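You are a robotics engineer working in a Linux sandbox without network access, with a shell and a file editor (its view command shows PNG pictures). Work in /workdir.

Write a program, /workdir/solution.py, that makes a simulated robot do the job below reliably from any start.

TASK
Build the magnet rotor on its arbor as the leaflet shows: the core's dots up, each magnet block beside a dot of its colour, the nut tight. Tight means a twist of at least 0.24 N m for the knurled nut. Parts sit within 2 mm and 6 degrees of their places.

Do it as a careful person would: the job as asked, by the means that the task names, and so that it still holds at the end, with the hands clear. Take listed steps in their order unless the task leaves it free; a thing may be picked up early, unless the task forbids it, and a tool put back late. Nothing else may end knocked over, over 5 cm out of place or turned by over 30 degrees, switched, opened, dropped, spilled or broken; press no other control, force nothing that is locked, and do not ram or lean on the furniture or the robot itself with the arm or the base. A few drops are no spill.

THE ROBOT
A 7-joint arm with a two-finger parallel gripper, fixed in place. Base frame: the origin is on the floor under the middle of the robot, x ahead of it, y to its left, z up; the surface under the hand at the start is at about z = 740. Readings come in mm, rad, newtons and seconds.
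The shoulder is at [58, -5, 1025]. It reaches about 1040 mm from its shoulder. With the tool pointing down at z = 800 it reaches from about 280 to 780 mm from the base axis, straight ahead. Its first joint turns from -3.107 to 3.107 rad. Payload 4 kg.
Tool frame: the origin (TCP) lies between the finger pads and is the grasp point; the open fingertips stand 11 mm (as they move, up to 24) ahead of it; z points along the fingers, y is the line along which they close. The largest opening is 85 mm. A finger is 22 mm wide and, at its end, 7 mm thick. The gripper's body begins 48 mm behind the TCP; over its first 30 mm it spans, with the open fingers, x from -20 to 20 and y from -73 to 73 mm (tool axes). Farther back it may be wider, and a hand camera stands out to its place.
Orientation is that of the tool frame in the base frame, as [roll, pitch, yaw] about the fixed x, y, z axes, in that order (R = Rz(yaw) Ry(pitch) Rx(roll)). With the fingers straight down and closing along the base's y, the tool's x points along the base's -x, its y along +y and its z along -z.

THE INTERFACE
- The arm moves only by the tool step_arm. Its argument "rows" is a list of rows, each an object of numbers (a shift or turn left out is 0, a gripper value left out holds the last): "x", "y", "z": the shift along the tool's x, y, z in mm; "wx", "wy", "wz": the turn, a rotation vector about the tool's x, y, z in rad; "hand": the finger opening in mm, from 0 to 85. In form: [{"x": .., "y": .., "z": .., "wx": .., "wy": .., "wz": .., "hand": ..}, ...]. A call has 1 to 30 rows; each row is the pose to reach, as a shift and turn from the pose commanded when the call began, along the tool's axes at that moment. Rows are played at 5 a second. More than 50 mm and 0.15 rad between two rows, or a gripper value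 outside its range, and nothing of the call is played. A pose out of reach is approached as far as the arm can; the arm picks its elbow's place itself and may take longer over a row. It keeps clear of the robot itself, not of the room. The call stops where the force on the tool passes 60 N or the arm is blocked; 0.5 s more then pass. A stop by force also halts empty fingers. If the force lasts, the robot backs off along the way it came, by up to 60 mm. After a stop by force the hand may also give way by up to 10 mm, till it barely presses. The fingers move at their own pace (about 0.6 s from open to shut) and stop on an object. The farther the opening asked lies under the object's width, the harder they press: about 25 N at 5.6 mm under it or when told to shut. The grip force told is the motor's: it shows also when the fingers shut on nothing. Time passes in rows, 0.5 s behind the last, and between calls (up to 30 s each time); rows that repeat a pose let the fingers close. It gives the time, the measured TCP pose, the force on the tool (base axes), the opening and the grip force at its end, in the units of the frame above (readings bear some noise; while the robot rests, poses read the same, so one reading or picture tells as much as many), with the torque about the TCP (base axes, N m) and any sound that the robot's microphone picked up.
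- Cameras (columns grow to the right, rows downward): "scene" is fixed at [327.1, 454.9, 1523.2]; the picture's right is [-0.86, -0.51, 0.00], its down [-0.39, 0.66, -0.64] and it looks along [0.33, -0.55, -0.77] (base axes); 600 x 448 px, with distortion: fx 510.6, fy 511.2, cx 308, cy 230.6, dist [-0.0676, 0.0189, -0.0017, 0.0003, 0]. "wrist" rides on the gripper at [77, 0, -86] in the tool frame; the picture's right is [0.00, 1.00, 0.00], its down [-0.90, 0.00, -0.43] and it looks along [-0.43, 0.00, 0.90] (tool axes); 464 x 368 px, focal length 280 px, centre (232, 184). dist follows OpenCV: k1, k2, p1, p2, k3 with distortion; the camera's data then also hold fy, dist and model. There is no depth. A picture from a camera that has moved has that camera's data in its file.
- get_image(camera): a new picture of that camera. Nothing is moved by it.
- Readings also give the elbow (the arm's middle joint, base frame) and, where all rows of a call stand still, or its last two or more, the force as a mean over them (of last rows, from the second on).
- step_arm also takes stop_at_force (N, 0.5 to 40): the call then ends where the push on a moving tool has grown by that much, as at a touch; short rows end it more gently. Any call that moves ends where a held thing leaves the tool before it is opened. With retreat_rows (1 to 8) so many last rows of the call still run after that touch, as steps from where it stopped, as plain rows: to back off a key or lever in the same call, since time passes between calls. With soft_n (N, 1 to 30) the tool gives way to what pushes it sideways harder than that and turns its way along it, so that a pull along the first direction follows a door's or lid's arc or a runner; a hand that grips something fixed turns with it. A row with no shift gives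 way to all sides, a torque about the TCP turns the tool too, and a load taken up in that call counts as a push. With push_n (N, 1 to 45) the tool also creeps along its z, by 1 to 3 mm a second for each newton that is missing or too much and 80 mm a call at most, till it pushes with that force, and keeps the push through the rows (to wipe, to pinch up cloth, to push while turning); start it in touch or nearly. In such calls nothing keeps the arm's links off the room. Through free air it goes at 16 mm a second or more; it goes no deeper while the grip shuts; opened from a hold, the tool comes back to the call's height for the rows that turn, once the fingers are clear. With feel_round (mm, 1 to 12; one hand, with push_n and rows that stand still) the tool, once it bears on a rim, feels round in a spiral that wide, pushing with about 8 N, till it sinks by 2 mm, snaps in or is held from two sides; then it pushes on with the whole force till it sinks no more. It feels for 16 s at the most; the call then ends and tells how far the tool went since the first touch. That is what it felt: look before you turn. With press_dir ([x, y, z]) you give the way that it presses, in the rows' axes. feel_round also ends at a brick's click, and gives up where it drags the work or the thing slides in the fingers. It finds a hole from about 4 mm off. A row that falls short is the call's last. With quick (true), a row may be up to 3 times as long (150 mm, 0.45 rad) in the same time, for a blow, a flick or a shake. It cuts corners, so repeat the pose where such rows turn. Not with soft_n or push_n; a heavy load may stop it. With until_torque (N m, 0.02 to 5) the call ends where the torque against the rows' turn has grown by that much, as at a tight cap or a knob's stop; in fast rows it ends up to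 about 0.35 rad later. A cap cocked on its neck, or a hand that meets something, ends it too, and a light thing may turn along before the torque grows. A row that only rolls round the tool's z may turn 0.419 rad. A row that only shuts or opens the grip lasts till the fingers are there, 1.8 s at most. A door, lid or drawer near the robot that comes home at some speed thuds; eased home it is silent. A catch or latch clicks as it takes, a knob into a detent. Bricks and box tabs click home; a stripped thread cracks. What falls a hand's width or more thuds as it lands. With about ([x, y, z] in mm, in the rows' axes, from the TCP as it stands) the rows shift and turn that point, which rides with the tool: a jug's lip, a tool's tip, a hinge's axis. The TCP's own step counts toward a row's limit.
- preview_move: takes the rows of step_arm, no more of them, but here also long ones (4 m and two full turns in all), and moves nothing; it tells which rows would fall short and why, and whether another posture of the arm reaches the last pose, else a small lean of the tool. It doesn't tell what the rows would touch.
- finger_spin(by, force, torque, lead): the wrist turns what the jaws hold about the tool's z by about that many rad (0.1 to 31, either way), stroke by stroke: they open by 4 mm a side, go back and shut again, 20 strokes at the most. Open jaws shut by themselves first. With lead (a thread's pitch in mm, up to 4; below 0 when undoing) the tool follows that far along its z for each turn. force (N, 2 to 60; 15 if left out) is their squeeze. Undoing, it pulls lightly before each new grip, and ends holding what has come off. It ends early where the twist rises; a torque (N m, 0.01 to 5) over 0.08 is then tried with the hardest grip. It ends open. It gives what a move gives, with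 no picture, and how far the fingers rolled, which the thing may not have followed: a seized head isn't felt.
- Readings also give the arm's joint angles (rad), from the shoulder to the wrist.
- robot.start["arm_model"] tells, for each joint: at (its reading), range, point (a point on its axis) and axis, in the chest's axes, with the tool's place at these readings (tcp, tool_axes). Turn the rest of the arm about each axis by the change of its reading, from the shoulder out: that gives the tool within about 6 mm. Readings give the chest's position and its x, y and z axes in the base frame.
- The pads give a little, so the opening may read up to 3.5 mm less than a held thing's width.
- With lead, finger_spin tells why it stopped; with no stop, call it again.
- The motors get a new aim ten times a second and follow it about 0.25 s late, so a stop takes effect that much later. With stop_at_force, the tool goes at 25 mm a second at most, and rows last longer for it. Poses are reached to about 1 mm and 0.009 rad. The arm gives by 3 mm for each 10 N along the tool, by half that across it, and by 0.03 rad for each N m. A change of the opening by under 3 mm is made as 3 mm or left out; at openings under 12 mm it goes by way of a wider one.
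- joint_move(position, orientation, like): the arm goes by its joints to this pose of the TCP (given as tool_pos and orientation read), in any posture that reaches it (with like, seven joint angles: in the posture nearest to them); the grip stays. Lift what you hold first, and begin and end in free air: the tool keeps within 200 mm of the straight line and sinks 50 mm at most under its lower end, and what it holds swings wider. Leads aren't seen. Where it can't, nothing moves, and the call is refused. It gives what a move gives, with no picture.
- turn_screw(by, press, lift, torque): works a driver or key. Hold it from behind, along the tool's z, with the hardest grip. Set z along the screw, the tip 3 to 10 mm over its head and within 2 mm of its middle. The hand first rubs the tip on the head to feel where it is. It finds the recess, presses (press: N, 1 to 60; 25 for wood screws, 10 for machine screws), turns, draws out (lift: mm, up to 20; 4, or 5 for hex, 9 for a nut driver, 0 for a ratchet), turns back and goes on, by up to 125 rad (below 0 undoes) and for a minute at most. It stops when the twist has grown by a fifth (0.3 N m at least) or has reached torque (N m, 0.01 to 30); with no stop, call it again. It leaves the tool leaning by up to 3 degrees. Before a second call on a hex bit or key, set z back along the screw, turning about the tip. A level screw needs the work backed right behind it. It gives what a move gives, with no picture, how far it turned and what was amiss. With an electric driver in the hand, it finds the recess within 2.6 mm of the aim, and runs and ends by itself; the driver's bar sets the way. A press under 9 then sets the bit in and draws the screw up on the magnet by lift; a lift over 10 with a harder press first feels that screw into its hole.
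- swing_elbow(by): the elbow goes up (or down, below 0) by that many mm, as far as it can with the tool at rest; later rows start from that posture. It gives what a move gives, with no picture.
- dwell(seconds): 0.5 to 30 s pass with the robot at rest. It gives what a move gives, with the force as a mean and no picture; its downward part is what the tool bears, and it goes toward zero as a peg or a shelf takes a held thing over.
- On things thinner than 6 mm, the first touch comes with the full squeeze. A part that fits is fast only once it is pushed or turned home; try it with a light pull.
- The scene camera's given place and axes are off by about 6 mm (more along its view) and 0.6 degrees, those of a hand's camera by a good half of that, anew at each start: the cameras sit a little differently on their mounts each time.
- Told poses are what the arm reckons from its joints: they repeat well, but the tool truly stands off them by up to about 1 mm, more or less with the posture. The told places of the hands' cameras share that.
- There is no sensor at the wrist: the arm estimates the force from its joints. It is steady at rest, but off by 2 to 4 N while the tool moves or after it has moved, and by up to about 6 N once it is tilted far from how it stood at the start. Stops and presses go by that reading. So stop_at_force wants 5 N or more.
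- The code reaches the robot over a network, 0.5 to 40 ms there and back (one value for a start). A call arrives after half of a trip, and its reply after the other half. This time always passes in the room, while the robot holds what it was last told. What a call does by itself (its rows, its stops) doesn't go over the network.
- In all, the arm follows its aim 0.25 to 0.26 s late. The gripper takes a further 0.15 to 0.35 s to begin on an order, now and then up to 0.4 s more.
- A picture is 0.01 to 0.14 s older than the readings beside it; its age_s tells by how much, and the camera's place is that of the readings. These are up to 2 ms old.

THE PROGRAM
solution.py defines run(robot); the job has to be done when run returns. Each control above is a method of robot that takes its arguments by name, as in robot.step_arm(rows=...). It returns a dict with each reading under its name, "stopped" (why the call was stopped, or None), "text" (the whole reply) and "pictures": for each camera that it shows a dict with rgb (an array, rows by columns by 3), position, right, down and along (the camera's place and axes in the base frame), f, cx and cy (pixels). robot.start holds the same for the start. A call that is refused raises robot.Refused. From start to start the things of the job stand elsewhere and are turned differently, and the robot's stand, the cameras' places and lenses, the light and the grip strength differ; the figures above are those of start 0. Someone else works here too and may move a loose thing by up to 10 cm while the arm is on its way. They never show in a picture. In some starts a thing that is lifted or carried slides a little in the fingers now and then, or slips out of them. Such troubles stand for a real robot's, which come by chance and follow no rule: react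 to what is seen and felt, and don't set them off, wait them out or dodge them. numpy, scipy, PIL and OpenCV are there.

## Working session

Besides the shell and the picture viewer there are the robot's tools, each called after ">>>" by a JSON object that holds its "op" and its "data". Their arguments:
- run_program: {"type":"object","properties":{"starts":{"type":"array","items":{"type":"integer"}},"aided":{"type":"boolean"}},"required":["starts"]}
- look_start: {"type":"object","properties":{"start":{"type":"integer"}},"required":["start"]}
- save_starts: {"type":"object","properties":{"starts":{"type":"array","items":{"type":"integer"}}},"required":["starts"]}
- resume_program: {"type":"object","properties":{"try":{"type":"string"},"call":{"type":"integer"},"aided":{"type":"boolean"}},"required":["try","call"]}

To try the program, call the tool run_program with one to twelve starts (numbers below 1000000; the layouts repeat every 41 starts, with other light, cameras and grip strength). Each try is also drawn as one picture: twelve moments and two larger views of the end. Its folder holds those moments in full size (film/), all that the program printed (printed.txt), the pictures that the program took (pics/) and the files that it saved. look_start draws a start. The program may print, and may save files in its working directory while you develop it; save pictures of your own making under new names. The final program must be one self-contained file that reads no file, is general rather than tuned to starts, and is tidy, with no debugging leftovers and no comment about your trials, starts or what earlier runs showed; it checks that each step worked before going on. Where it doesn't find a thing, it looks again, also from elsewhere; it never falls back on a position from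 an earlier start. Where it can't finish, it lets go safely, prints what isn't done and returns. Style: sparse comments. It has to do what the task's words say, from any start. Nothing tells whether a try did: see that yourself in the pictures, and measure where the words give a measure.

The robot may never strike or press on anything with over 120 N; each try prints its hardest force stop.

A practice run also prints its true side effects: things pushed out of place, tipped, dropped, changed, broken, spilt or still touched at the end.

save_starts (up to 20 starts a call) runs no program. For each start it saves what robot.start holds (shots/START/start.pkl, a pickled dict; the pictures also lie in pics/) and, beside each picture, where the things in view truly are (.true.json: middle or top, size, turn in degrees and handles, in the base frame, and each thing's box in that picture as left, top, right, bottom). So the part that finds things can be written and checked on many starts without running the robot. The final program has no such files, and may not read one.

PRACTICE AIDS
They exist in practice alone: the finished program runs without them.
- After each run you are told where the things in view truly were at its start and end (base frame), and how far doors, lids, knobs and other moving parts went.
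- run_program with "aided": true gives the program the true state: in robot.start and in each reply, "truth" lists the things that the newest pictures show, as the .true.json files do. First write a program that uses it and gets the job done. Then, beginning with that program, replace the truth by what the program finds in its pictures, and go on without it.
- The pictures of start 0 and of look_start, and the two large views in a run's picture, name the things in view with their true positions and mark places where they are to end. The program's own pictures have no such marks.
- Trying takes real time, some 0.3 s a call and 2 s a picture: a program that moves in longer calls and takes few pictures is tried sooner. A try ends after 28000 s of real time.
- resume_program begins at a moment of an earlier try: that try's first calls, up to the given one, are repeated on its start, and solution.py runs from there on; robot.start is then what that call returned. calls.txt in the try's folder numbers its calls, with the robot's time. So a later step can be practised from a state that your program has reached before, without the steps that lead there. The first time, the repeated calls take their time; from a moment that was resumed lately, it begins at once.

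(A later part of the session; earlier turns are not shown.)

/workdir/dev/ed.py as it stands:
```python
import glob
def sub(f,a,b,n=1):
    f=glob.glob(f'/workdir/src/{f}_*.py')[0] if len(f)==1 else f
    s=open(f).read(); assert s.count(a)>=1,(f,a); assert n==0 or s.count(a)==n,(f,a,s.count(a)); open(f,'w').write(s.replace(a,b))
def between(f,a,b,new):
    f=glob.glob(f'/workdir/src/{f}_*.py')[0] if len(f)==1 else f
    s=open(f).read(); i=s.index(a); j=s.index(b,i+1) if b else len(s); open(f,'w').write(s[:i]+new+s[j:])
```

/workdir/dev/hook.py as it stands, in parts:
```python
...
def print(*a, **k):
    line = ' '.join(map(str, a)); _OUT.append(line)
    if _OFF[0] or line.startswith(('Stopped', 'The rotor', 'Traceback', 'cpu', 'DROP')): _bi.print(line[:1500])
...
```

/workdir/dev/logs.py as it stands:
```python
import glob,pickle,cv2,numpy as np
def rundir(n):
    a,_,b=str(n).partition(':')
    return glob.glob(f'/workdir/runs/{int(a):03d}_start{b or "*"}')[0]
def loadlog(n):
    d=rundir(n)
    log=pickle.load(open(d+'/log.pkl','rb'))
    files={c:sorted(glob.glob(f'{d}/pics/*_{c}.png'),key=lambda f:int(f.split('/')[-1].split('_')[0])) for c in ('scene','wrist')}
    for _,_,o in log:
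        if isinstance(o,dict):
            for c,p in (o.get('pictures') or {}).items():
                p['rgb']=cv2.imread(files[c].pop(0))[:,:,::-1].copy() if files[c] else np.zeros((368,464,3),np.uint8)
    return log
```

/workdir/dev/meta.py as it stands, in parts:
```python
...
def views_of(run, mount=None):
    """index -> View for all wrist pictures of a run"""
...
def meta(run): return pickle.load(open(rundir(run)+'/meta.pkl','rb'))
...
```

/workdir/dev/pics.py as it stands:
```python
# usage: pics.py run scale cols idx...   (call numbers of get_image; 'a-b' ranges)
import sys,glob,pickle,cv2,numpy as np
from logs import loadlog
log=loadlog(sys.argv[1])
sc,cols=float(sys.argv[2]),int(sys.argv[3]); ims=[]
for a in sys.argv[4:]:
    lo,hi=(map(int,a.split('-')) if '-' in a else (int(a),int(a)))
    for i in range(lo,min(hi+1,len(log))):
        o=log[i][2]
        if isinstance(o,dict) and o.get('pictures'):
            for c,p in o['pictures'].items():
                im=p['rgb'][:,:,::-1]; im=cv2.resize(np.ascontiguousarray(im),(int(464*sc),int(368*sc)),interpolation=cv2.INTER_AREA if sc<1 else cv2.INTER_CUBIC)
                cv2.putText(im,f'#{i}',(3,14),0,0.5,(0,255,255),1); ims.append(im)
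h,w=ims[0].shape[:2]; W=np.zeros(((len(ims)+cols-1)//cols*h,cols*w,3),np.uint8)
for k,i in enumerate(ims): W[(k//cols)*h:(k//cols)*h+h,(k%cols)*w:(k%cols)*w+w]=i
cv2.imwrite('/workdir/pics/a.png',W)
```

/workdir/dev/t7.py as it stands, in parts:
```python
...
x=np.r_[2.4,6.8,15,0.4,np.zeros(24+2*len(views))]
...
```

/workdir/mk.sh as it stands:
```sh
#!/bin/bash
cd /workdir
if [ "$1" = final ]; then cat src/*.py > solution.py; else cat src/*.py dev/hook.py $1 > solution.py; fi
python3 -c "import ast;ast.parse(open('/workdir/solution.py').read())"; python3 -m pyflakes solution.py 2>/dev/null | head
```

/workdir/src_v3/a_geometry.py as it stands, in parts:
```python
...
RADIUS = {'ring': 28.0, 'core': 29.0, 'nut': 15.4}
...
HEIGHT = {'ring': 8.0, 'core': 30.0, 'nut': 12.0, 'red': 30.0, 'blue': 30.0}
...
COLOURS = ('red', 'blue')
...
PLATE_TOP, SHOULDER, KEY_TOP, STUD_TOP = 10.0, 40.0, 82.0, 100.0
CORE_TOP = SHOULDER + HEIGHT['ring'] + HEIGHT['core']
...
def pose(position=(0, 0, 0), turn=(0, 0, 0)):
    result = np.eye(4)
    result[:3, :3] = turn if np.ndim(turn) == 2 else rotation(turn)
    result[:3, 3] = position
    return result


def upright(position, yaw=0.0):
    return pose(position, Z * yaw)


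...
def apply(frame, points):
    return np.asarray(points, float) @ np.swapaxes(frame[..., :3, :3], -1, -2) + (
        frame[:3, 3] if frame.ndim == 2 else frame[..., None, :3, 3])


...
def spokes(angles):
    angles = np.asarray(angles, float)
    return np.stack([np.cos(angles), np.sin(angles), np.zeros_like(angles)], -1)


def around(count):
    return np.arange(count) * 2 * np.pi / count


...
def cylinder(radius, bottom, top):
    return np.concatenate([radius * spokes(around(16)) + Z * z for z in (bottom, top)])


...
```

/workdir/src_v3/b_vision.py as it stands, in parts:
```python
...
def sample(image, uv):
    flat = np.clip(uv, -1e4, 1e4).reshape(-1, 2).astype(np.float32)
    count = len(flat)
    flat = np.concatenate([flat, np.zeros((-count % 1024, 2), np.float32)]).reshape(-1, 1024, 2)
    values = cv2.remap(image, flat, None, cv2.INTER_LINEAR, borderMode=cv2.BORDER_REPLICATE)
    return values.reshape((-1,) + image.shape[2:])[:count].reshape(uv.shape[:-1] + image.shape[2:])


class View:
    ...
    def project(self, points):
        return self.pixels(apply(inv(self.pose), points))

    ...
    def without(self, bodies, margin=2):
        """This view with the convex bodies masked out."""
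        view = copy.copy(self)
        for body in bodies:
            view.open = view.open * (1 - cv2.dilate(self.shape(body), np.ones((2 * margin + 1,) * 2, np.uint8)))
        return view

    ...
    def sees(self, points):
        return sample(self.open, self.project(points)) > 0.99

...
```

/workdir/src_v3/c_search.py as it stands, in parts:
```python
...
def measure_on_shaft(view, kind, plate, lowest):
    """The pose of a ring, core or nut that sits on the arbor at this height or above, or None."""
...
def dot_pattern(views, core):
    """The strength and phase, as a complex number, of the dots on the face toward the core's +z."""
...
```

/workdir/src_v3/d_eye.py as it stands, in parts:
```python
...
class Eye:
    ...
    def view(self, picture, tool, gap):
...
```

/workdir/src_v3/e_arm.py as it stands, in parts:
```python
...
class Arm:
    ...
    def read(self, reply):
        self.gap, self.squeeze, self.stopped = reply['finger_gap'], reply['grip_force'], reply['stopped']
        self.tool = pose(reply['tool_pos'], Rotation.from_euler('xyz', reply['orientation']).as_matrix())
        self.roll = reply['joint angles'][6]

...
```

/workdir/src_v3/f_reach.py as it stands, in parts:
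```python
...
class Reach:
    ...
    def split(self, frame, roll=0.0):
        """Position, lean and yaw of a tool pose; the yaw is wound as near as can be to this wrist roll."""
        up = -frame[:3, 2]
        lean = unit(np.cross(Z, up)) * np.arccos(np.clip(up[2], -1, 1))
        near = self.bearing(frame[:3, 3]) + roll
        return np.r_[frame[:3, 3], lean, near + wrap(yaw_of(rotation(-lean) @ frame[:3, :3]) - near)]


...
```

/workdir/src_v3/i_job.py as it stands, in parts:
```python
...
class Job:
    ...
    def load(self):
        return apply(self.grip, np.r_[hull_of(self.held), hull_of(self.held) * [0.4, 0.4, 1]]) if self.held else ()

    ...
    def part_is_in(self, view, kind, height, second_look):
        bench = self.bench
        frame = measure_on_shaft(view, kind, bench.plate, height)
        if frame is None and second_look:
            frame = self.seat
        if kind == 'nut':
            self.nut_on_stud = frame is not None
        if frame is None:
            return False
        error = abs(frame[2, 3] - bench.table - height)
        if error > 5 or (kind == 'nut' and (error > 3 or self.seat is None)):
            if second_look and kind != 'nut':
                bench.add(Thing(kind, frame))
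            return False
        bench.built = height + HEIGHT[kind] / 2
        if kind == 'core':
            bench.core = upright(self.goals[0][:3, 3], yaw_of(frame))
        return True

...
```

```bash
cd /workdir; cat src/c_search.py; grep -n -B12 -A22 'SLIP' runs/023_start2060/trace.txt | tail -60 | cut -c1-220
```

```text
# ---------------------------------------------------------------- finding things

Sighting = namedtuple('Sighting', 'kind pose score')


def band(step, inner, outer, size=None):
    span = both_ways(size or outer, step)
    x, y = np.meshgrid(span, span)
    return ((np.hypot(x, y) >= inner) & (np.hypot(x, y) <= outer)).astype(np.float32), np.arctan2(y, x)


def band_mean(image, valid, step, inner, outer):
    """The mean of image in a ring round each pixel, and the share of that ring that is in view."""
    kernel = band(step, inner, outer)[0]
    seen = cv2.filter2D(valid, -1, kernel / kernel.sum())
    return cv2.filter2D(image * valid, -1, kernel / kernel.sum()) / np.maximum(seen, 0.05), seen


def peaks_of(score, least, distance, most=6):
    score = np.nan_to_num(score).astype(np.float32)
    found = []
    while len(found) < most and score.max() > least:
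        row, column = np.unravel_index(score.argmax(), score.shape)
        found.append((row, column, float(score[row, column])))
        cv2.circle(score, (int(column), int(row)), int(distance), -1, -1)
    return found


def share_of(rgb, channel):
    return (rgb @ channel / (rgb.max(-1) + 12)).astype(np.float32)


def log_grey(rgb):
    return np.log(rgb.mean(-1) + 10).astype(np.float32)


def ring_map(rgb, valid, step):
    red, green, blue = np.moveaxis(rgb, -1, 0)
    brass = np.clip((np.minimum(red, 1.6 * green) - blue) / (red + 12) / 0.35, 0, 1)
    inside, seen = band_mean(brass, valid, step, 11, 25)
    return (inside - band_mean(brass, valid, step, 32, 40)[0]
            - 0.25 * band_mean(brass, valid, step, 0, 5)[0]) * (seen > 0.55), None


def core_map(rgb, valid, step):
    """The strength and turn of the pattern of alternating red and blue dots."""
    tint = share_of(rgb, np.array([1, 0, -1]))
    tint = (tint - band_mean(tint, valid, step, 0, 20)[0]) * valid
    kernel, angle = band(step, 12, 19)
    kernel /= kernel.sum()
    wave = sum(part * cv2.filter2D(tint, -1, (kernel * f(4 * angle)).astype(np.float32))
               for part, f in ((1, np.cos), (1j, np.sin)))
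    power = np.sqrt(np.maximum(cv2.filter2D(tint ** 2, -1, kernel), 0))
    return 2 * np.abs(wave) / (power + 0.02), np.angle(wave) / 4 - SLOT_ANGLES[0]


def dark_map(rgb, valid, step, inside, outside):
    grey = log_grey(rgb)
    dark, seen = band_mean(grey, valid, step, *inside)
    light, seen_around = band_mean(grey, valid, step, *outside)
    uneven = np.sqrt(np.maximum(band_mean(grey ** 2, valid, step, *outside)[0] - light ** 2, 0))
    coloured = band_mean((np.ptp(rgb, axis=-1) / (rgb.max(-1) + 30)).astype(np.float32), valid, step, *inside)[0]
    return (np.minimum(light - dark, 1.6) - uneven - 2 * np.maximum(coloured - 0.15, 0)) * (
        (seen > 0.7) & (seen_around > 0.4))


def nut_map(rgb, valid, step):
    return dark_map(rgb, valid, step, (0, 14), (23, 30)), None


def fallen_core_map(rgb, valid, step):
    return dark_map(rgb, valid, step, (0, 30), (55, 65)), None


SPOTTERS = [('core', core_map, 0.85, 30), ('ring', ring_map, 0.4, 7), ('nut', nut_map, 0.7, 7),
            ('core', fallen_core_map, 0.3, 20)]


def spot_parts(view, spotter, centre, half, step=1.5):
    """Places where a ring, core or nut seems to stand at the level of centre."""
    kind, finder, least, level = spotter
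    rgb, valid, points = view.from_above(centre + Z * level, half, step)
    score, turn = finder(rgb, valid, step)
    return [Sighting(kind, upright(points[row, column] + Z * (HEIGHT[kind] / 2 - level),
                                   0 if turn is None else turn[row, column]), value)
            for row, column, value in peaks_of(score, least, 40 / step)]


def colour_mask(view, colour, depth=1.0):
    red, green, blue = np.moveaxis(view.rgb, -1, 0)
    if colour == 'red':
        return (red - np.maximum(green, blue) > 0.33 * depth * red + 6) & (green - blue < 0.25 * (red - blue))
    return blue - np.maximum(red, 0.9 * green) > 0.25 * depth * blue + 6


def spot_blocks(view, colour, z):
    """Patches of this colour that have about a block's size, as places at height z."""
    mask = (colour_mask(view, colour) * view.open).astype(np.uint8)
    _, _, stats, middles = cv2.connectedComponentsWithStats(mask)
    found = []
    for area, uv in zip(stats[1:, cv2.CC_STAT_AREA], middles[1:]):
        point = view.at_height(uv, z)
        size = area * (norm(point - view.pose[:3, 3]) / view.f) ** 2
        if area >= 6 and 45 < size < 1100 and norm(point[:2]) < 1100:
            found.append(Sighting(colour, upright(point), size))
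    return found


def spot_plates(view, table):
    """Likely poses of the arbor's plate, up to quarter turns, the best first."""
    step = 4.0
    rgb, valid, points = view.from_above(np.array([0, 0, table + PLATE_TOP]), 1000, step)
    score = dark_map(rgb, valid, step, (0, 52), (80, 96)) * (np.abs(norm(points[..., :2], axis=-1) - 600) < 330)
    found = []
    for row, column, _ in peaks_of(score, 0.05, 70 / step, 8):
        frame = upright(points[row, column] - Z * PLATE_TOP)
        scale = view.f / norm(view.pose[:3, 3] - frame[:3, 3])
        frame, _ = best_pose(view, poses_near(frame, both_ways(24, 3), both_ways(24, 3), yaws=both_ways(0.78, 0.078)),
                             plate_outline, width=max(1.5, 3 * scale), full=40)
        frame, _ = fit(view, frame, plate_outline, [5, 5, 5, 0, 0, 0.1], (2 + 4 * scale, 3, 2, 1.5))
        found.append(Sighting('plate', frame, best_pose(view, [frame], plate_outline, width=1.5, full=30)[1]))
    return sorted((s for s in found if s.score > 0.3), key=lambda s: -s.score)


def spot_leaflet(view, centre):
    """The pose of the leaflet near centre and how well its white face shows there."""
    light = cv2.morphologyEx(np.log(view.rgb.min(-1) + 10), cv2.MORPH_CLOSE, np.ones((9, 9), np.uint8))
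    light = cv2.GaussianBlur(light, (0, 0), 2)
    edge = leaflet_outline(None)
    points = np.stack([edge.points[::2] + side * 16 * edge.rising[::2] for side in (1, -1)])

    def best_of(frames):
        frames = frames[np.sum(frames[:, :3, :3] @ [0.88, 0, 0.47] * (view.pose[:3, 3] - frames[:, :3, 3]), 1) > 0]
        inside, outside = [view.pixels(apply(inv(view.pose) @ frames, side)) for side in points]
        seen = sample(view.frame, inside) * sample(view.frame, outside)
        score = np.mean(seen * np.tanh((sample(light, inside) - sample(light, outside)) / 0.2), 1)
        return frames[score.argmax()], score.max()

    coarse = [best_of(poses_near(upright(centre), both_ways(500, 20), both_ways(500, 20), yaws=yaws))
              for yaws in around(48).reshape(6, 8).T]
    frame, score = max((best_of(poses_near(frame, both_ways(20, 5), both_ways(20, 5), yaws=both_ways(0.1, 0.02)))
                        for frame, _ in coarse), key=lambda found: found[1])
    return fit(view, frame, leaflet_outline, [15, 15, 4, 0, 0, 0.05], (6, 4, 3, 2))[0], score


def key_direction(views, plate):
    """The yaw of the plate's side that bears the label, toward which the key faces."""
    shaft = apply(plate, np.r_[cylinder(24, PLATE_TOP, SHOULDER), cylinder(11, SHOULDER, STUD_TOP + 2)])
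    label = corners(np.linspace(37, 47, 8), np.linspace(-26, 26, 50), [PLATE_TOP])
    lettering = [[] for _ in range(4)]
    for view in views:
        free = view.without([shaft], 0).open
        for side, angle in zip(lettering, around(4)):
            uv = view.project(apply(plate @ upright((0, 0, 0), angle), label))
            grey = log_grey(sample(view.rgb, uv))[sample(free, uv) > 0.99]
            if len(grey) > 0.3 * len(label):
                side.append(np.percentile(grey, 92) - np.percentile(grey, 30))
    return yaw_of(plate) + around(4)[np.argmax([np.median(side or [0]) for side in lettering])]


def turn_to_keyway(view, kind, frame):
    """The part's pose turned so that x points to the keyway."""
    turns, channel = (around(240), BRASS) if kind == 'ring' else (around(4), GREY)
    frames = np.array([frame @ upright((0, 0, 0), turn) for turn in turns])
    top = HEIGHT[kind] / 2
    notch, solid = corners((8.3, 9.0), (-1.2, 0, 1.2), [top]), corners((8.3, 9.0), (-3.6, 3.6), [top])
    notch, solid = [(sample(view.rgb, view.pixels(apply(inv(view.pose) @ frames, points))) @ channel).mean(1)
                    for points in (notch, solid)]
    scores = edge_scores(view, frames, keyway(top, channel), 1.0, 60) + (solid - notch) / (solid.mean() + 10)
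    return frames[scores.argmax()]


def measure_part(view, kind, guess):
    """The exact pose of a ring, core or nut that stands about at guess, or None."""
    shape = PLAIN_OUTLINES[kind]
    frame, _ = best_pose(view, poses_near(guess, both_ways(5, 1), both_ways(5, 1)), shape, width=2)
    frame, share = fit(view, frame, shape, [3, 3, 0.5, 0.003, 0.003, 0.1 * (kind == 'core')])
    if kind != 'nut':
        frame, share = fit(view, turn_to_keyway(view, kind, frame), KEYED_OUTLINES[kind],
                           [1, 1, 0.5, 0.003, 0.003, 0.05], (2, 1.5, 1.5))
    return frame if share > (0.45 if kind == 'nut' else 0.55) else None


def shows_colour(view, colour, frame):
    """Whether the picture has this colour, even paled by sheen, where a block in this pose has its upper end."""
    points = apply(frame, corners((-1, 1), (-4, 0, 4), (3, 7, 11)))
    return sample(colour_mask(view, colour, 0.55).astype(np.float32), view.project(points)).mean() > 0.3


def measure_block(view, colour, guess, lowest, turn=None):
    """The exact pose of a block that stands about at guess and is seen down to lowest, or None."""
    scale = view.f / norm(view.pose[:3, 3] - guess[:3, 3])
    rough = [best_pose(view, poses_near(guess, both_ways(3.5, 0.7), both_ways(3.5, 0.7), yaws=[yaw]),
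                       lambda eye: block_outline(eye, TINT[colour], lowest), width=max(1.2, 0.7 * scale), full=50)
             for yaw in ([0] if turn else around(48)[:24])]
    frame, share = fit(view, max(rough, key=lambda found: found[1])[0], lambda eye: block_outline(eye, ANY, lowest),
                       [2, 2, 0.2, 0.004, 0.004, turn or 0.1], (2.5, 2, 1.5, 1.5))
    return frame if share > 0.55 and shows_colour(view, colour, frame) else None


def confirm(view, kind, frame):
    """The pose of a part, a little refined, if it is still there; else None."""
    shape = KEYED_OUTLINES[kind] if kind in RADIUS and stands(frame) else any_outline(kind)
    frame, share = fit(view, frame, shape, [1, 1, 0.3, 0.005, 0.005, 0.02], (3, 2, 1.5, 1.5))
    there = share > 0.3 if kind in RADIUS else share > 0.15 and shows_colour(view, kind, frame)
    return frame if there else None


def measure_on_shaft(view, kind, plate, lowest):
    """The pose of a ring, core or nut that sits on the arbor at this height or above, or None."""
    shape, heights = PLAIN_OUTLINES[kind], np.arange(lowest - 2, STUD_TOP + HEIGHT[kind] / 2 + 2, 0.7)
    yaws = both_ways(np.pi / 4, 0.05) if kind == 'core' else [0]
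    frame, _ = best_pose(view, poses_near(plate, zs=heights, yaws=yaws), shape, width=1.5)
    frame, share = fit(view, frame, shape, [0.8, 0.8, 3, 0.01, 0.01, 0.05 * (kind == 'core')], (4, 3, 2, 1.5, 1.5))
    return frame if share > 0.5 else None


def slot_pose(core, slot):
    """The pose of a block that sits in this slot."""
    return core @ upright(SLOT_RADIUS * spokes(SLOT_ANGLES[slot]), SLOT_ANGLES[slot])


def block_level(view, core, slot):
    """How far the block in this slot stands above the core's face; None if the slot is empty."""
    frames = poses_near(slot_pose(core, slot) @ upright(BLOCK[2] * Z), zs=np.arange(-1, 30, 0.5))
    tint = TINT[slot_colour(slot)]
    inside = corners((-1.2, 0, 1.2), np.linspace(-5, 5, 5), [0])
    filled = share_of(sample(view.rgb, view.pixels(apply(inv(view.pose) @ frames, inside))), tint).mean(1) > 0.2
    scores = edge_scores(view, frames, rectangle(2.1, 6.6, (4, 8), 1, -1, tint), 1.0, 60) * filled
    return float(frames[scores.argmax(), 2, 3] - core[2, 3] - BLOCK[2]) if scores.max() > 0.25 else None


def measure_held(view, kind, grip):
    """The pose in the tool's frame of a part that was gripped at grip and may have slid a little, or None."""
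    shape = KEYED_OUTLINES.get(kind, any_outline(kind))
    spread = [1.5, 0.3, 1.5, 0.006, 0.01, 0.03] if kind in RADIUS else [0.3, 0.2, 0.1, 0.006, 0.012, 0.01]
    for reaches in (4, 2.5, 1.5, 1.5), (12, 8, 5, 3, 2, 1.5):
        frame, share = fit(view, view.tool @ grip, shape, spread, reaches, view.tool[:3, :3], held=True)
        if share > (0.5 if kind in RADIUS else 0.35):
            return inv(view.tool) @ frame
        spread = [4, 0.3, 4, 0.01, 0.15, 0.05]
    return None


# ---------------------------------------------------------------- parts that have fallen

def attitudes(kind):
    """Turns that cover the ways in which a part may lie."""
    if kind in COLOURS:
        tilts, rolls = ((0, 1), (0.5, 9), (0.9, 14), (1.25, 18), (np.pi / 2, 24)), around(12)[:6]
    else:
        tilts, rolls = ((0, 1), (0.2, 7), (0.42, 12), (0.7, 16), (1.0, 20), (np.pi / 2, 32)), [0]
    return [rotation(Z * yaw) @ rotation(Y * tilt) @ rotation(Z * roll) for tilt, count in tilts
            for yaw in around(count) if tilt < 1.5 or yaw < 3.1 for roll in rolls]


def colour_centre(views, colour, near):
    """The point, within a hand's width of near, at which most views show this colour; or None."""
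    points = near + corners(both_ways(60, 2), both_ways(60, 2), np.arange(2, STUD_TOP, 2))
    votes = sum(sample(cv2.GaussianBlur(colour_mask(view, colour) * view.open, (0, 0), 6), view.project(points))
                for view in views)
    return points[votes.argmax()] if votes.max() > 0.6 else None


def dot_pattern(views, core):
    """The strength and phase, as a complex number, of the dots on the face toward the core's +z."""
    angles = around(64)
    points = apply(core, HEIGHT['core'] / 2 * Z + DOT_RADIUS * spokes(angles))
    tints = [share_of(sample(view.rgb, view.project(points)), np.array([1, 0, -1]))
             for view in views if apply(inv(core), view.pose[:3, 3])[2] > 40]
    return np.mean(np.array(tints) * np.exp(4j * angles)) if tints else 0.04


def locate(views, kind, places, is_free):
    """The pose of a part that lies in any way with its middle (a block) or foot at one of the places, or None."""
    shape, rough = any_outline(kind), []
    clear = [view.brightened() if kind in ('core', 'nut') else view for view in views]
    for turn in attitudes(kind):
        frames = np.repeat(pose(turn=turn)[None], len(places), 0)
        frames[:, :3, 3] = places + (kind in RADIUS) * Z * (hull_of(kind) @ turn[2]).max()
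        middle, frames = pose(frames[:, :3, 3].mean(0), turn), frames[is_free(frames, 5)]
        if len(frames):
            scores = sum(edge_scores(view, frames, shape(apply(inv(middle), view.pose[:3, 3])), 2.5, 40)
                         for view in clear)
            rough.append((frames[scores.argmax()], scores.max()))
    rough.sort(key=lambda found: -found[1])
    # Each of the best places gets a few tries, so that one false place cannot take them all.
    rough = [frame for k, (frame, _) in enumerate(rough)
             if sum(apart(frame, better) < 10 for better, _ in rough[:k]) < (5 if kind in RADIUS else 10)]
    fits = [fit_all(clear, frame, shape, [4, 4, 4, 0.2, 0.2, 0.2], (5, 4, 3, 2, 1.5, 1.5)) for frame in rough[:12]]
    fits = [found for found in fits if is_free(found[0][None], 3)[0]]
    if not fits:
        return None
    frame, shares = max(fits, key=lambda found: sum(found[1]))
    if sorted(shares)[-2] < 0.5:
        return None
    sides = [frame, frame @ pose(turn=np.pi * X)]
    if kind != 'core':
        return min(sides, key=tilt_of)
    frame = max(sides, key=lambda side: abs(dot_pattern(views, side)))
    return frame @ upright((0, 0, 0), np.angle(dot_pattern(views, frame)) / 4 - SLOT_ANGLES[0])
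```

```bash
cd /workdir; grep -n 'SLIP' runs/023_start2060/trace.txt; sed -n '150,176p' runs/023_start2060/trace.txt | cut -c1-220; cd dev; python3 pics.py 23:2060 1 3 176-200
```

```text
   #178 261s remeasure  -> <[ 475.2 -104.9  744. ] y-81.7 t0.1>
   #180 264s feel  -> 0.18
   #181 264s confirm  -> <[ 475.  -104.7  744.2] y-81.6 t0.3>
   #183 267s take  -> True
   #184 step_arm STOP stopped in row 15: the held thing left the tool; the commanded pose is now the measured one [609.4, 61.7, 876.4] 0.0
== #184 270s lose ring [609.6  61.7 858.5] 260
   #187 273s measure_on_shaft  -> <[641.7 100.  818.8] y180.0 t0.3>
   #187 273s is_in ring 82.00 -> True
== #187 273s build nut 92.00
   #187 273s choose nut -> stage1 nut<[ 823.8 -149.1  746.1] y0.0 t0.0> grasp<[ 825.  -149.3  767.3] y-10.0 t13.8> w31.0 
   #189 276s remeasure  -> <[ 823.8 -149.3  746.1] y-0.0 t0.0>
   #191 279s feel  -> -0.40
   #192 279s confirm  -> <[ 824.1 -149.4  746.1] y-0.0 t0.2>
   #194 282s take  -> True
== #194 282s lay_down 
   #194 282s plan_rest  -> <[ 760.3 -120.3  746.1] y9.9 t0.0>
   #196 288s feel  -> 24.13
   #198 290s choose nut -> stage0 nut<[ 760.3 -120.3  746.1] y9.9 t0.0> grasp<[ 760.3 -120.3  765.4] y-10.1 t0.0> w31.0 
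   #200 292s remeasure  -> <[ 760.9 -120.8  746.1] y9.9 t0.1>
   #202 295s feel  -> 0.17
   #203 295s confirm  -> <[ 760.6 -120.8  746. ] y9.9 t0.0>
   #205 299s take  -> True
   #207 302s measure_held  -> <[-0.9 -0.1 20.5] y-20.1 t0.1>
   #207 302s measure_grip  -> <[-0.9 -0.1 20.5] y-20.1 t0.1>
   #209 306s feel  -> 6.70
   #209 306s sink  -> True
   #210 329s spin 6 0.29 -> False
```

View /workdir/pics/a.png

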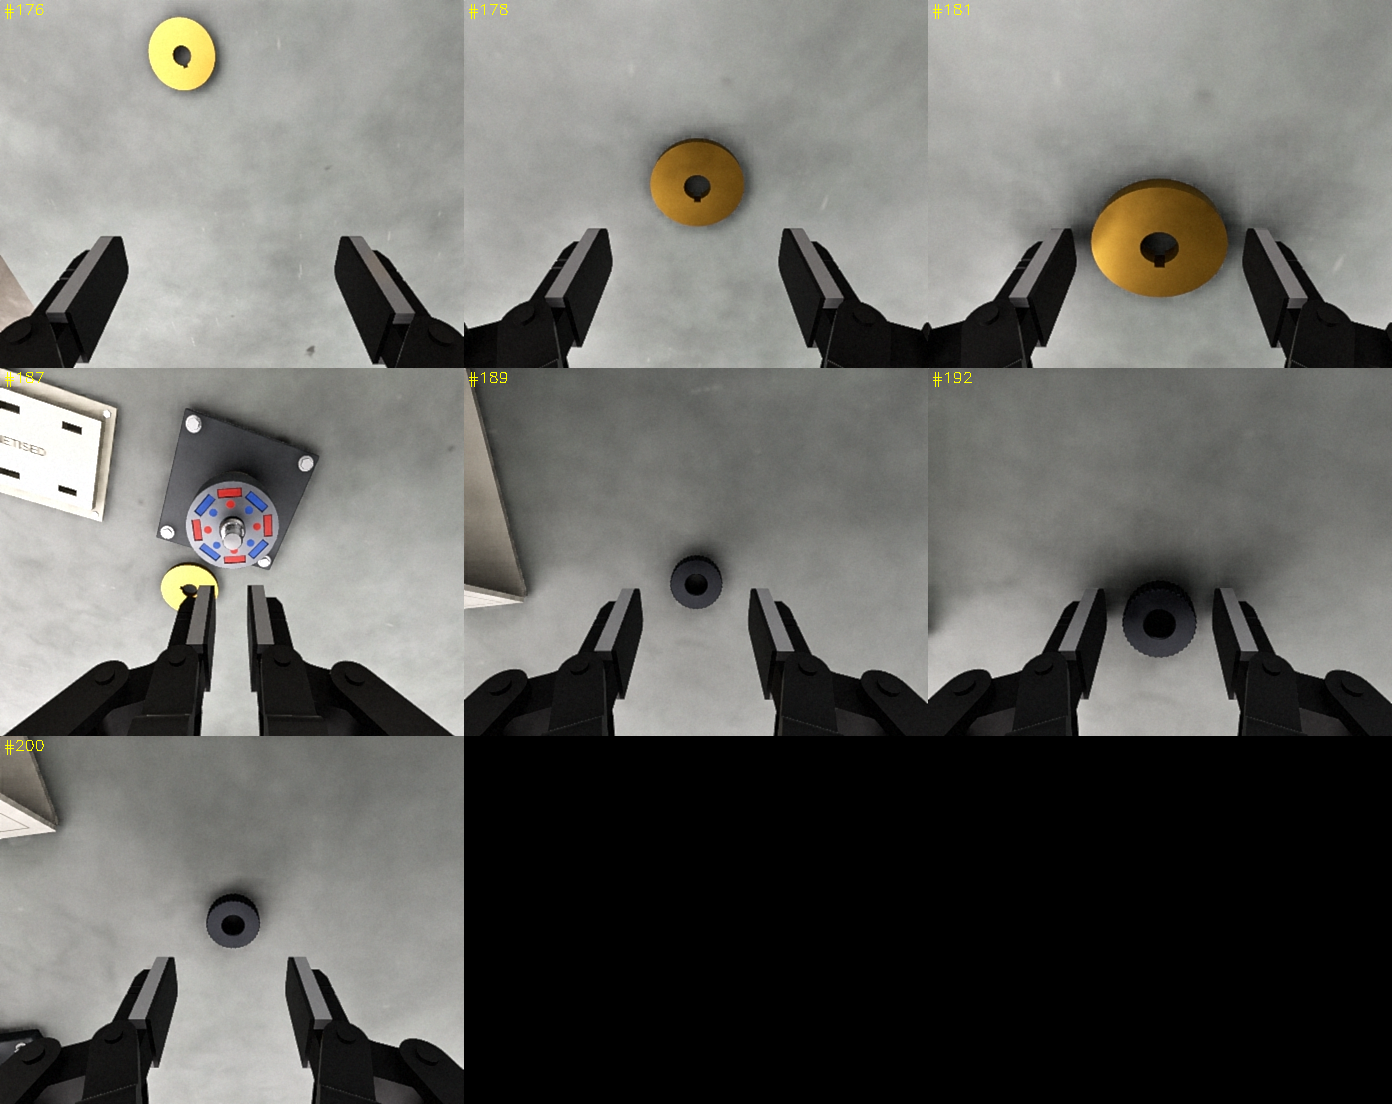

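```bash
cd /workdir/dev; cat > /tmp/t9.py <<'EOF'
import sys; sys.path.insert(0,'/workdir/dev')
from meta import *
import re
rows=[]
for d in sorted(glob.glob('/workdir/runs/01[5-9]_*')+glob.glob('/workdir/runs/02*_*')):
    if not os.path.exists(d+'/meta.pkl') or not os.path.exists(d+'/trace.txt'): continue
    run=str(int(d.split('/')[-1].split('_')[0]))+':'+d.split('start')[-1]
    try: V,log=views_of(run); mount,plate=meta(run)
    except Exception as e: print(run,e); continue
    txt=open(d+'/trace.txt').read()
    calls=[(int(m[1]),m[2],float(m[3]),m[4]) for m in re.finditer(r'#(\d+) \d+s is_in (\w+) ([\d.]+) -> (\w+)',txt)]
    nb=0
    for i,kind,h,res in calls:
        if i not in V: continue
        if kind in COLOURS:
            if res=='True': nb+=1
            if not(nb==8 and res=='True'): continue
        v=V[i].without([apply(plate,cylinder(7,CORE_TOP+20,STUD_TOP))],1)
        rows.append((run,i,kind,h,res,v,plate))
pickle.dump(rows,open('/tmp/isin.pkl','wb')); print(len(rows))
EOF
time python3 /tmp/t9.py; ls -la /tmp/isin.pkl; cat lib.py | head -30
```

```text
371
-rw-r--r-- 1 agent agent 1267890477 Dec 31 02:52 /tmp/isin.pkl
import glob,pickle,json,sys,time
src=''.join(open(f).read() for f in sorted(glob.glob('/workdir/src/*.py')))
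exec(compile(src,'sol','exec'))
np.set_printoptions(suppress=True,precision=2,linewidth=170)
def shot(s,cam='scene'):
    d=pickle.load(open(f'/workdir/shots/{s}/start.pkl','rb'))
    return View(d['pictures'][cam]),json.load(open(f'/workdir/shots/{s}/pics/000_{cam}.true.json'))['things'],d
def rec(eye,name):
    d=pickle.load(open(f'/workdir/runs/{name}.pkl','rb'))
    tool=pose(d['tool_pos'],Rotation.from_euler('xyz',d['orientation']).as_matrix())
    v=eye.view(d['pic'],tool,d['gap']); v.gap=d['gap']; v.truth=d.get('truth'); return v
def draw(v,items,scale=2,crop=None,mask=True,label=''):
    im=v.rgb[:,:,::-1].clip(0,255).astype(np.uint8).copy()
    if mask: im[(v.open<0.5)&(cv2.dilate(v.open,np.ones((3,3),np.uint8))>0.5)]=(255,0,255)
    x0,y0,x1,y1=crop or (0,0,im.shape[1],im.shape[0])
    im=cv2.resize(im[y0:y1,x0:x1],None,fx=scale,fy=scale,interpolation=cv2.INTER_CUBIC)
    for frame,mk in items:
        e=mk(apply(inv(frame),v.pose[:3,3]))
        for u in v.project(apply(frame,e.points)):
            cv2.circle(im,tuple(np.round(((u-[x0,y0]+0.5)*scale-0.5)*16).astype(int).tolist()),14,(0,255,0),-1,cv2.LINE_AA,4)
    cv2.putText(im,label,(3,14),0,0.45,(0,255,255),1)
    return im
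def tile(ims,cols,out='/workdir/pics/a.png'):
    h=max(i.shape[0] for i in ims);w=max(i.shape[1] for i in ims)
    W=np.zeros(((len(ims)+cols-1)//cols*h,cols*w,3),np.uint8)
    for k,i in enumerate(ims): W[(k//cols)*h:(k//cols)*h+i.shape[0],(k%cols)*w:(k%cols)*w+i.shape[1]]=i
    cv2.imwrite(out,W)
def pp(f): return f'{f[:3,3]} yaw {np.degrees(yaw_of(f)):.2f} tilt {np.degrees(tilt_of(f)):.2f}'
from logs import loadlog
real	1m3.360s
user	0m57.215s
sys	0m3.930s
```

```bash
cd /workdir/dev; cat > /tmp/t10.py <<'EOF'
import sys; sys.path.insert(0,'/workdir/dev')
from meta import *
rows=pickle.load(open('/tmp/isin.pkl','rb'))
def feats(v,kind,frame):
    pts=apply(frame,np.concatenate([r*RADIUS[kind]*spokes(around(24))+Z*HEIGHT[kind]/2 for r in (0.6,0.72,0.84)]))
    rgb=sample(v.rgb,v.project(pts))[v.sees(pts)]
    red,green,blue=rgb.T
    brass=(np.minimum(red,1.6*green)-blue)/(red+12)
    return len(rgb),np.median(brass),np.mean(brass>0.15),np.median(rgb.mean(1)),abs(dot_pattern([v],frame))
out={}
for run,i,kind,h,res,v,plate in rows:
    if res!='True': continue
    h0=h
    tests=[]
    if kind in RADIUS: tests.append(('pos',kind,h))
    nxt={('ring',44):('core',63),('red',63):('ring',82),('blue',63):('ring',82),('ring',82):('nut',92)}.get((kind,int(h)))
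    if nxt: tests.append(('neg',)+nxt)
    for tag,k,hh in tests:
        f=measure_on_shaft(v,k,plate,hh)
        g=f if f is not None else plate@upright(Z*hh)
        out.setdefault((tag,k,hh),[]).append((run,i,f is not None,g[2,3]-plate[2,3]-hh,*feats(v,k,g)))
for key,l in sorted(out.items()):
    a=np.array([x[2:] for x in l],float)
    print(key,len(l),'fit',a[:,0].sum())
    for name,c in zip(('dz','n','brass med','brass share','grey','dots'),a.T[1:]): print('   ',name,np.percentile(c,[0,5,50,95,100]))
pickle.dump(out,open('/tmp/feat.pkl','wb'))
EOF
time python3 /tmp/t10.py
```

```text
('neg', 'core', 63) 66 fit 0.0
    dz [0. 0. 0. 0. 0.]
    n [68. 68. 69. 69. 70.]
    brass med [0.36 0.39 0.51 0.7  0.72]
    brass share [0.56 0.59 0.61 0.64 0.67]
    grey [ 51.81  57.25 127.88 162.3  167.67]
    dots [0.   0.01 0.02 0.04 0.05]
('neg', 'nut', 92) 66 fit 0.0
    dz [-0.  0.  0.  0.  0.]
    n [65. 66. 68. 71. 72.]
    brass med [-0.06  0.45  0.54  0.74  0.75]
    brass share [0.11 0.88 0.91 0.93 0.93]
    grey [ 47.65  49.2  169.63 208.78 213.87]
    dots [0.   0.   0.01 0.04 0.08]
('neg', 'ring', 82) 66 fit 0.0
    dz [0. 0. 0. 0. 0.]
    n [72. 72. 72. 72. 72.]
    brass med [-0.1  -0.08 -0.07 -0.04 -0.02]
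    brass share [0.07 0.14 0.21 0.25 0.25]
    grey [ 61.61  66.36  86.28 109.89 131.58]
    dots [0.01 0.02 0.06 0.11 0.14]
('pos', 'core', 63.0) 66 fit 66.0
    dz [-1.16 -0.92 -0.29  0.45  0.67]
    n [67.   68.   69.   69.75 70.  ]
    brass med [-0.13 -0.09 -0.05 -0.01  0.02]
    brass share [0.   0.02 0.06 0.12 0.19]
    grey [ 43.31  58.41  99.19 136.99 144.94]
    dots [0.21 0.22 0.24 0.31 0.33]
('pos', 'nut', 92.0) 62 fit 62.0
    dz [-1.95 -1.78 -0.19  1.02  1.4 ]
    n [62.   63.05 67.   72.   72.  ]
    brass med [-0.2  -0.14 -0.09 -0.02  0.07]
    brass share [0.   0.   0.   0.   0.01]
    grey [ 5.65  6.29 38.74 60.83 68.23]
    dots [0.02 0.02 0.03 0.04 0.04]
('pos', 'ring', 44.0) 66 fit 66.0
    dz [0.36 0.53 1.84 2.45 2.96]
    n [59. 59. 60. 61. 62.]
    brass med [0.49 0.52 0.59 0.71 0.75]
    brass share [0.98 0.98 1.   1.   1.  ]
    grey [ 62.27  77.9  161.46 200.41 204.68]
    dots [0.02 0.03 0.04 0.04 0.04]
('pos', 'ring', 82.0) 66 fit 65.0
    dz [0.   0.55 1.63 2.33 2.98]
    n [72. 72. 72. 72. 72.]
    brass med [-0.05  0.49  0.58  0.73  0.75]
    brass share [0.28 1.   1.   1.   1.  ]
    grey [ 52.19  56.87 164.95 204.25 210.37]
    dots [0.   0.   0.   0.   0.03]
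real	0m20.164s
user	0m18.834s
sys	0m2.142s
```

```bash
cd /workdir/dev; cat > /tmp/e.py <<'EOF'
import sys; sys.path.insert(0,'/workdir/dev')
from ed import *
sub('c','''def ring_map(rgb, valid, step):
    red, green, blue = np.moveaxis(rgb, -1, 0)
    brass = np.clip((np.minimum(red, 1.6 * green) - blue) / (red + 12) / 0.35, 0, 1)
''','''def brassiness(rgb):
    red, green, blue = np.moveaxis(rgb, -1, 0)
    return np.clip((np.minimum(red, 1.6 * green) - blue) / (red + 12) / 0.35, 0, 1)


def ring_map(rgb, valid, step):
    brass = brassiness(rgb)
''',1)
sub('c','''def slot_pose(core, slot):''','''def shows_face(view, kind, frame):
    """Whether a ring's brass, a core's dots or a nut's steel shows on top of a part in this pose."""
    if kind == 'core':
        return abs(dot_pattern([view], frame)) > 0.12
    points = np.concatenate([share * RADIUS[kind] * spokes(around(24)) for share in (0.6, 0.72, 0.84)])
    brass = brassiness(sample(view.rgb, view.project(apply(frame, points + Z * HEIGHT[kind] / 2)))).mean()
    return brass > 0.6 if kind == 'ring' else brass < 0.4


def slot_pose(core, slot):''',1)
sub('i','''        if kind == 'nut':
            self.nut_on_stud = frame is not None
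        if frame is None:
            return False
''','''        there = frame is not None and shows_face(view, kind, frame)
        if kind == 'nut':
            self.nut_on_stud = there
        if not there:
            return False
''',1)
EOF
python3 /tmp/e.py; cat > /tmp/t11.py <<'EOF'
import sys; sys.path.insert(0,'/workdir/dev')
from meta import *
rows=pickle.load(open('/tmp/isin.pkl','rb'))
def val(view,kind,frame):
    if kind=='core': return abs(dot_pattern([view],frame))
    points = np.concatenate([share * RADIUS[kind] * spokes(around(24)) for share in (0.6, 0.72, 0.84)])
    return brassiness(sample(view.rgb, view.project(apply(frame, points + Z * HEIGHT[kind] / 2)))).mean()
out={}
for run,i,kind,h,res,v,plate in rows:
    tests=[]
    if res!='True':
        if kind in RADIUS: print('False case',run,i,kind,h,round(float(val(v,kind,plate@upright(Z*h))),2))
        continue
    if kind in RADIUS: tests.append(('pos',kind,h))
    nxt={('ring',44):('core',63),('red',63):('ring',82),('blue',63):('ring',82),('ring',82):('nut',92)}.get((kind,int(h)))
    if nxt: tests.append(('neg',)+nxt)
    for tag,k,hh in tests:
        f=measure_on_shaft(v,k,plate,hh)
        for g in ([f] if f is not None else [])+[plate@upright(Z*hh)]:
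            out.setdefault((tag,k,hh),[]).append((round(float(val(v,k,g)),2),bool(shows_face(v,k,g)),run,i))
for key,l in sorted(out.items()):
    l.sort(); print(key,len(l),sum(x[1] for x in l),l[:3],l[-3:])
EOF
python3 /tmp/t11.py
```

```text
False case 15:2 202 ring 82.0 0.23
False case 15:6 187 ring 82.0 0.18
False case 15:6 256 nut 92.0 0.91
False case 15:8 258 nut 92.0 0.0
False case 17:15 45 core 63.0 0.02
False case 17:15 83 core 63.0 0.02
False case 17:16 58 ring 44.0 0.01
False case 17:16 140 core 63.0 0.01
False case 17:17 31 ring 44.0 0.08
False case 17:17 70 ring 44.0 0.05
False case 17:18 30 ring 44.0 0.01
False case 17:18 67 core 63.0 0.03
False case 17:18 84 core 63.0 0.01
False case 17:19 276 nut 92.0 0.89
False case 17:20 42 ring 44.0 0.01
False case 17:20 60 ring 44.0 0.03
False case 17:20 93 core 63.0 0.03
False case 17:20 111 core 63.0 0.03
False case 17:20 138 core 63.0 0.03
False case 17:21 83 core 63.0 0.04
False case 17:21 308 nut 92.0 0.44
False case 17:22 61 core 63.0 0.04
False case 17:22 145 core 63.0 0.04
False case 17:23 31 ring 44.0 0.03
False case 17:6 45 ring 44.0 0.02
False case 17:6 99 core 63.0 0.03
False case 17:6 134 core 63.0 0.03
False case 18:24 57 core 63.0 0.02
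False case 18:24 386 nut 92.0 0.93
False case 18:26 27 ring 44.0 0.01
False case 18:26 251 nut 92.0 0.92
False case 18:29 42 ring 44.0 0.01
False case 18:30 410 ring 82.0 0.18
False case 20:1002 219 nut 92.0 0.0
False case 20:1002 263 nut 92.0 0.0
False case 20:1002 295 nut 92.0 0.0
False case 20:1007 42 ring 44.0 0.01
False case 20:1008 28 ring 44.0 0.03
False case 20:1009 487 nut 92.0 0.63
False case 21:1004 44 ring 44.0 0.87
False case 22:1003 35 ring 44.0 0.8
False case 22:1003 82 core 63.0 0.09
False case 22:1011 238 nut 92.0 0.31
False case 23:2055 43 core 63.0 0.03
False case 23:2055 230 ring 82.0 0.17
('neg', 'core', 63) 66 0 [(0.0, False, '19:39', 38), (0.0, False, '23:2053', 30), (0.01, False, '15:2', 41)] [(0.04, False, '22:1001', 70), (0.04, False, '23:2058', 32), (0.05, False, '23:2052', 42)]
('neg', 'nut', 92) 66 1 [(0.11, True, '23:2060', 187), (0.87, False, '23:2051', 264), (0.88, False, '18:31', 577)] [(0.94, False, '19:34', 204), (0.94, False, '22:1004', 228), (0.94, False, '22:1010', 294)]
('neg', 'ring', 82) 66 0 [(0.13, False, '17:22', 305), (0.13, False, '20:1008', 192), (0.13, False, '22:1001', 245)] [(0.18, False, '22:1010', 258), (0.19, False, '20:1011', 167), (0.19, False, '23:2061', 198)]
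('pos', 'core', 63.0) 132 132 [(0.16, True, '22:1004', 72), (0.19, True, '20:1009', 301), (0.2, True, '15:2', 56)] [(0.33, True, '18:37', 45), (0.33, True, '18:37', 45), (0.33, True, '23:2051', 123)]
('pos', 'nut', 92.0) 124 124 [(0.0, True, '15:10', 221), (0.0, True, '15:10', 221), (0.0, True, '15:11', 267)] [(0.06, True, '18:38', 427), (0.2, True, '23:2057', 206), (0.21, True, '23:2057', 206)]
('pos', 'ring', 44.0) 132 132 [(0.85, True, '20:1000', 41), (0.85, True, '23:2054', 30), (0.85, True, '23:2054', 30)] [(0.89, True, '20:1004', 34), (0.89, True, '21:1009', 30), (0.89, True, '23:2055', 30)]
('pos', 'ring', 82.0) 131 130 [(0.21, False, '23:2060', 187), (0.99, True, '17:16', 315), (0.99, True, '17:16', 315)] [(1.0, True, '23:2059', 195), (1.0, True, '23:2061', 224), (1.0, True, '23:2061', 224)]
```

```bash
cd /workdir; sed -i 's/return abs(dot_pattern(\[view\], frame)) > 0.12/return abs(dot_pattern([view], frame)) > 0.1/' src/c_search.py; ./mk.sh; rm /tmp/isin.pkl; python3 -m pyflakes solution.py; awk 'length>120' src/*.py; cat dev/sum.sh
```

```text
#!/bin/bash
for d in /workdir/runs/$1_start*; do echo "--- ${d##*start} $(grep -h '^cpu' $d/trace.txt)"; grep -E "TROUBLE|locate|REFUSED|STOP|SOUND|DROP|spin|Stopped|Traceback|press_block" $d/trace.txt | grep -v "finger_spin STOP the twist\|lay_down  TROUBLE.*left the fingers\|spin .*False" | sed 's/; the commanded pose is now the measured one//; s/step_arm STOP stopped in row [0-9]*: //; s/it sank and bears again, or is held from two sides/felt round/; s/the held thing left the tool/SLIP/; s/  */ /g' | cut -c1-150; done
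python3.13: No module named pyflakes
```

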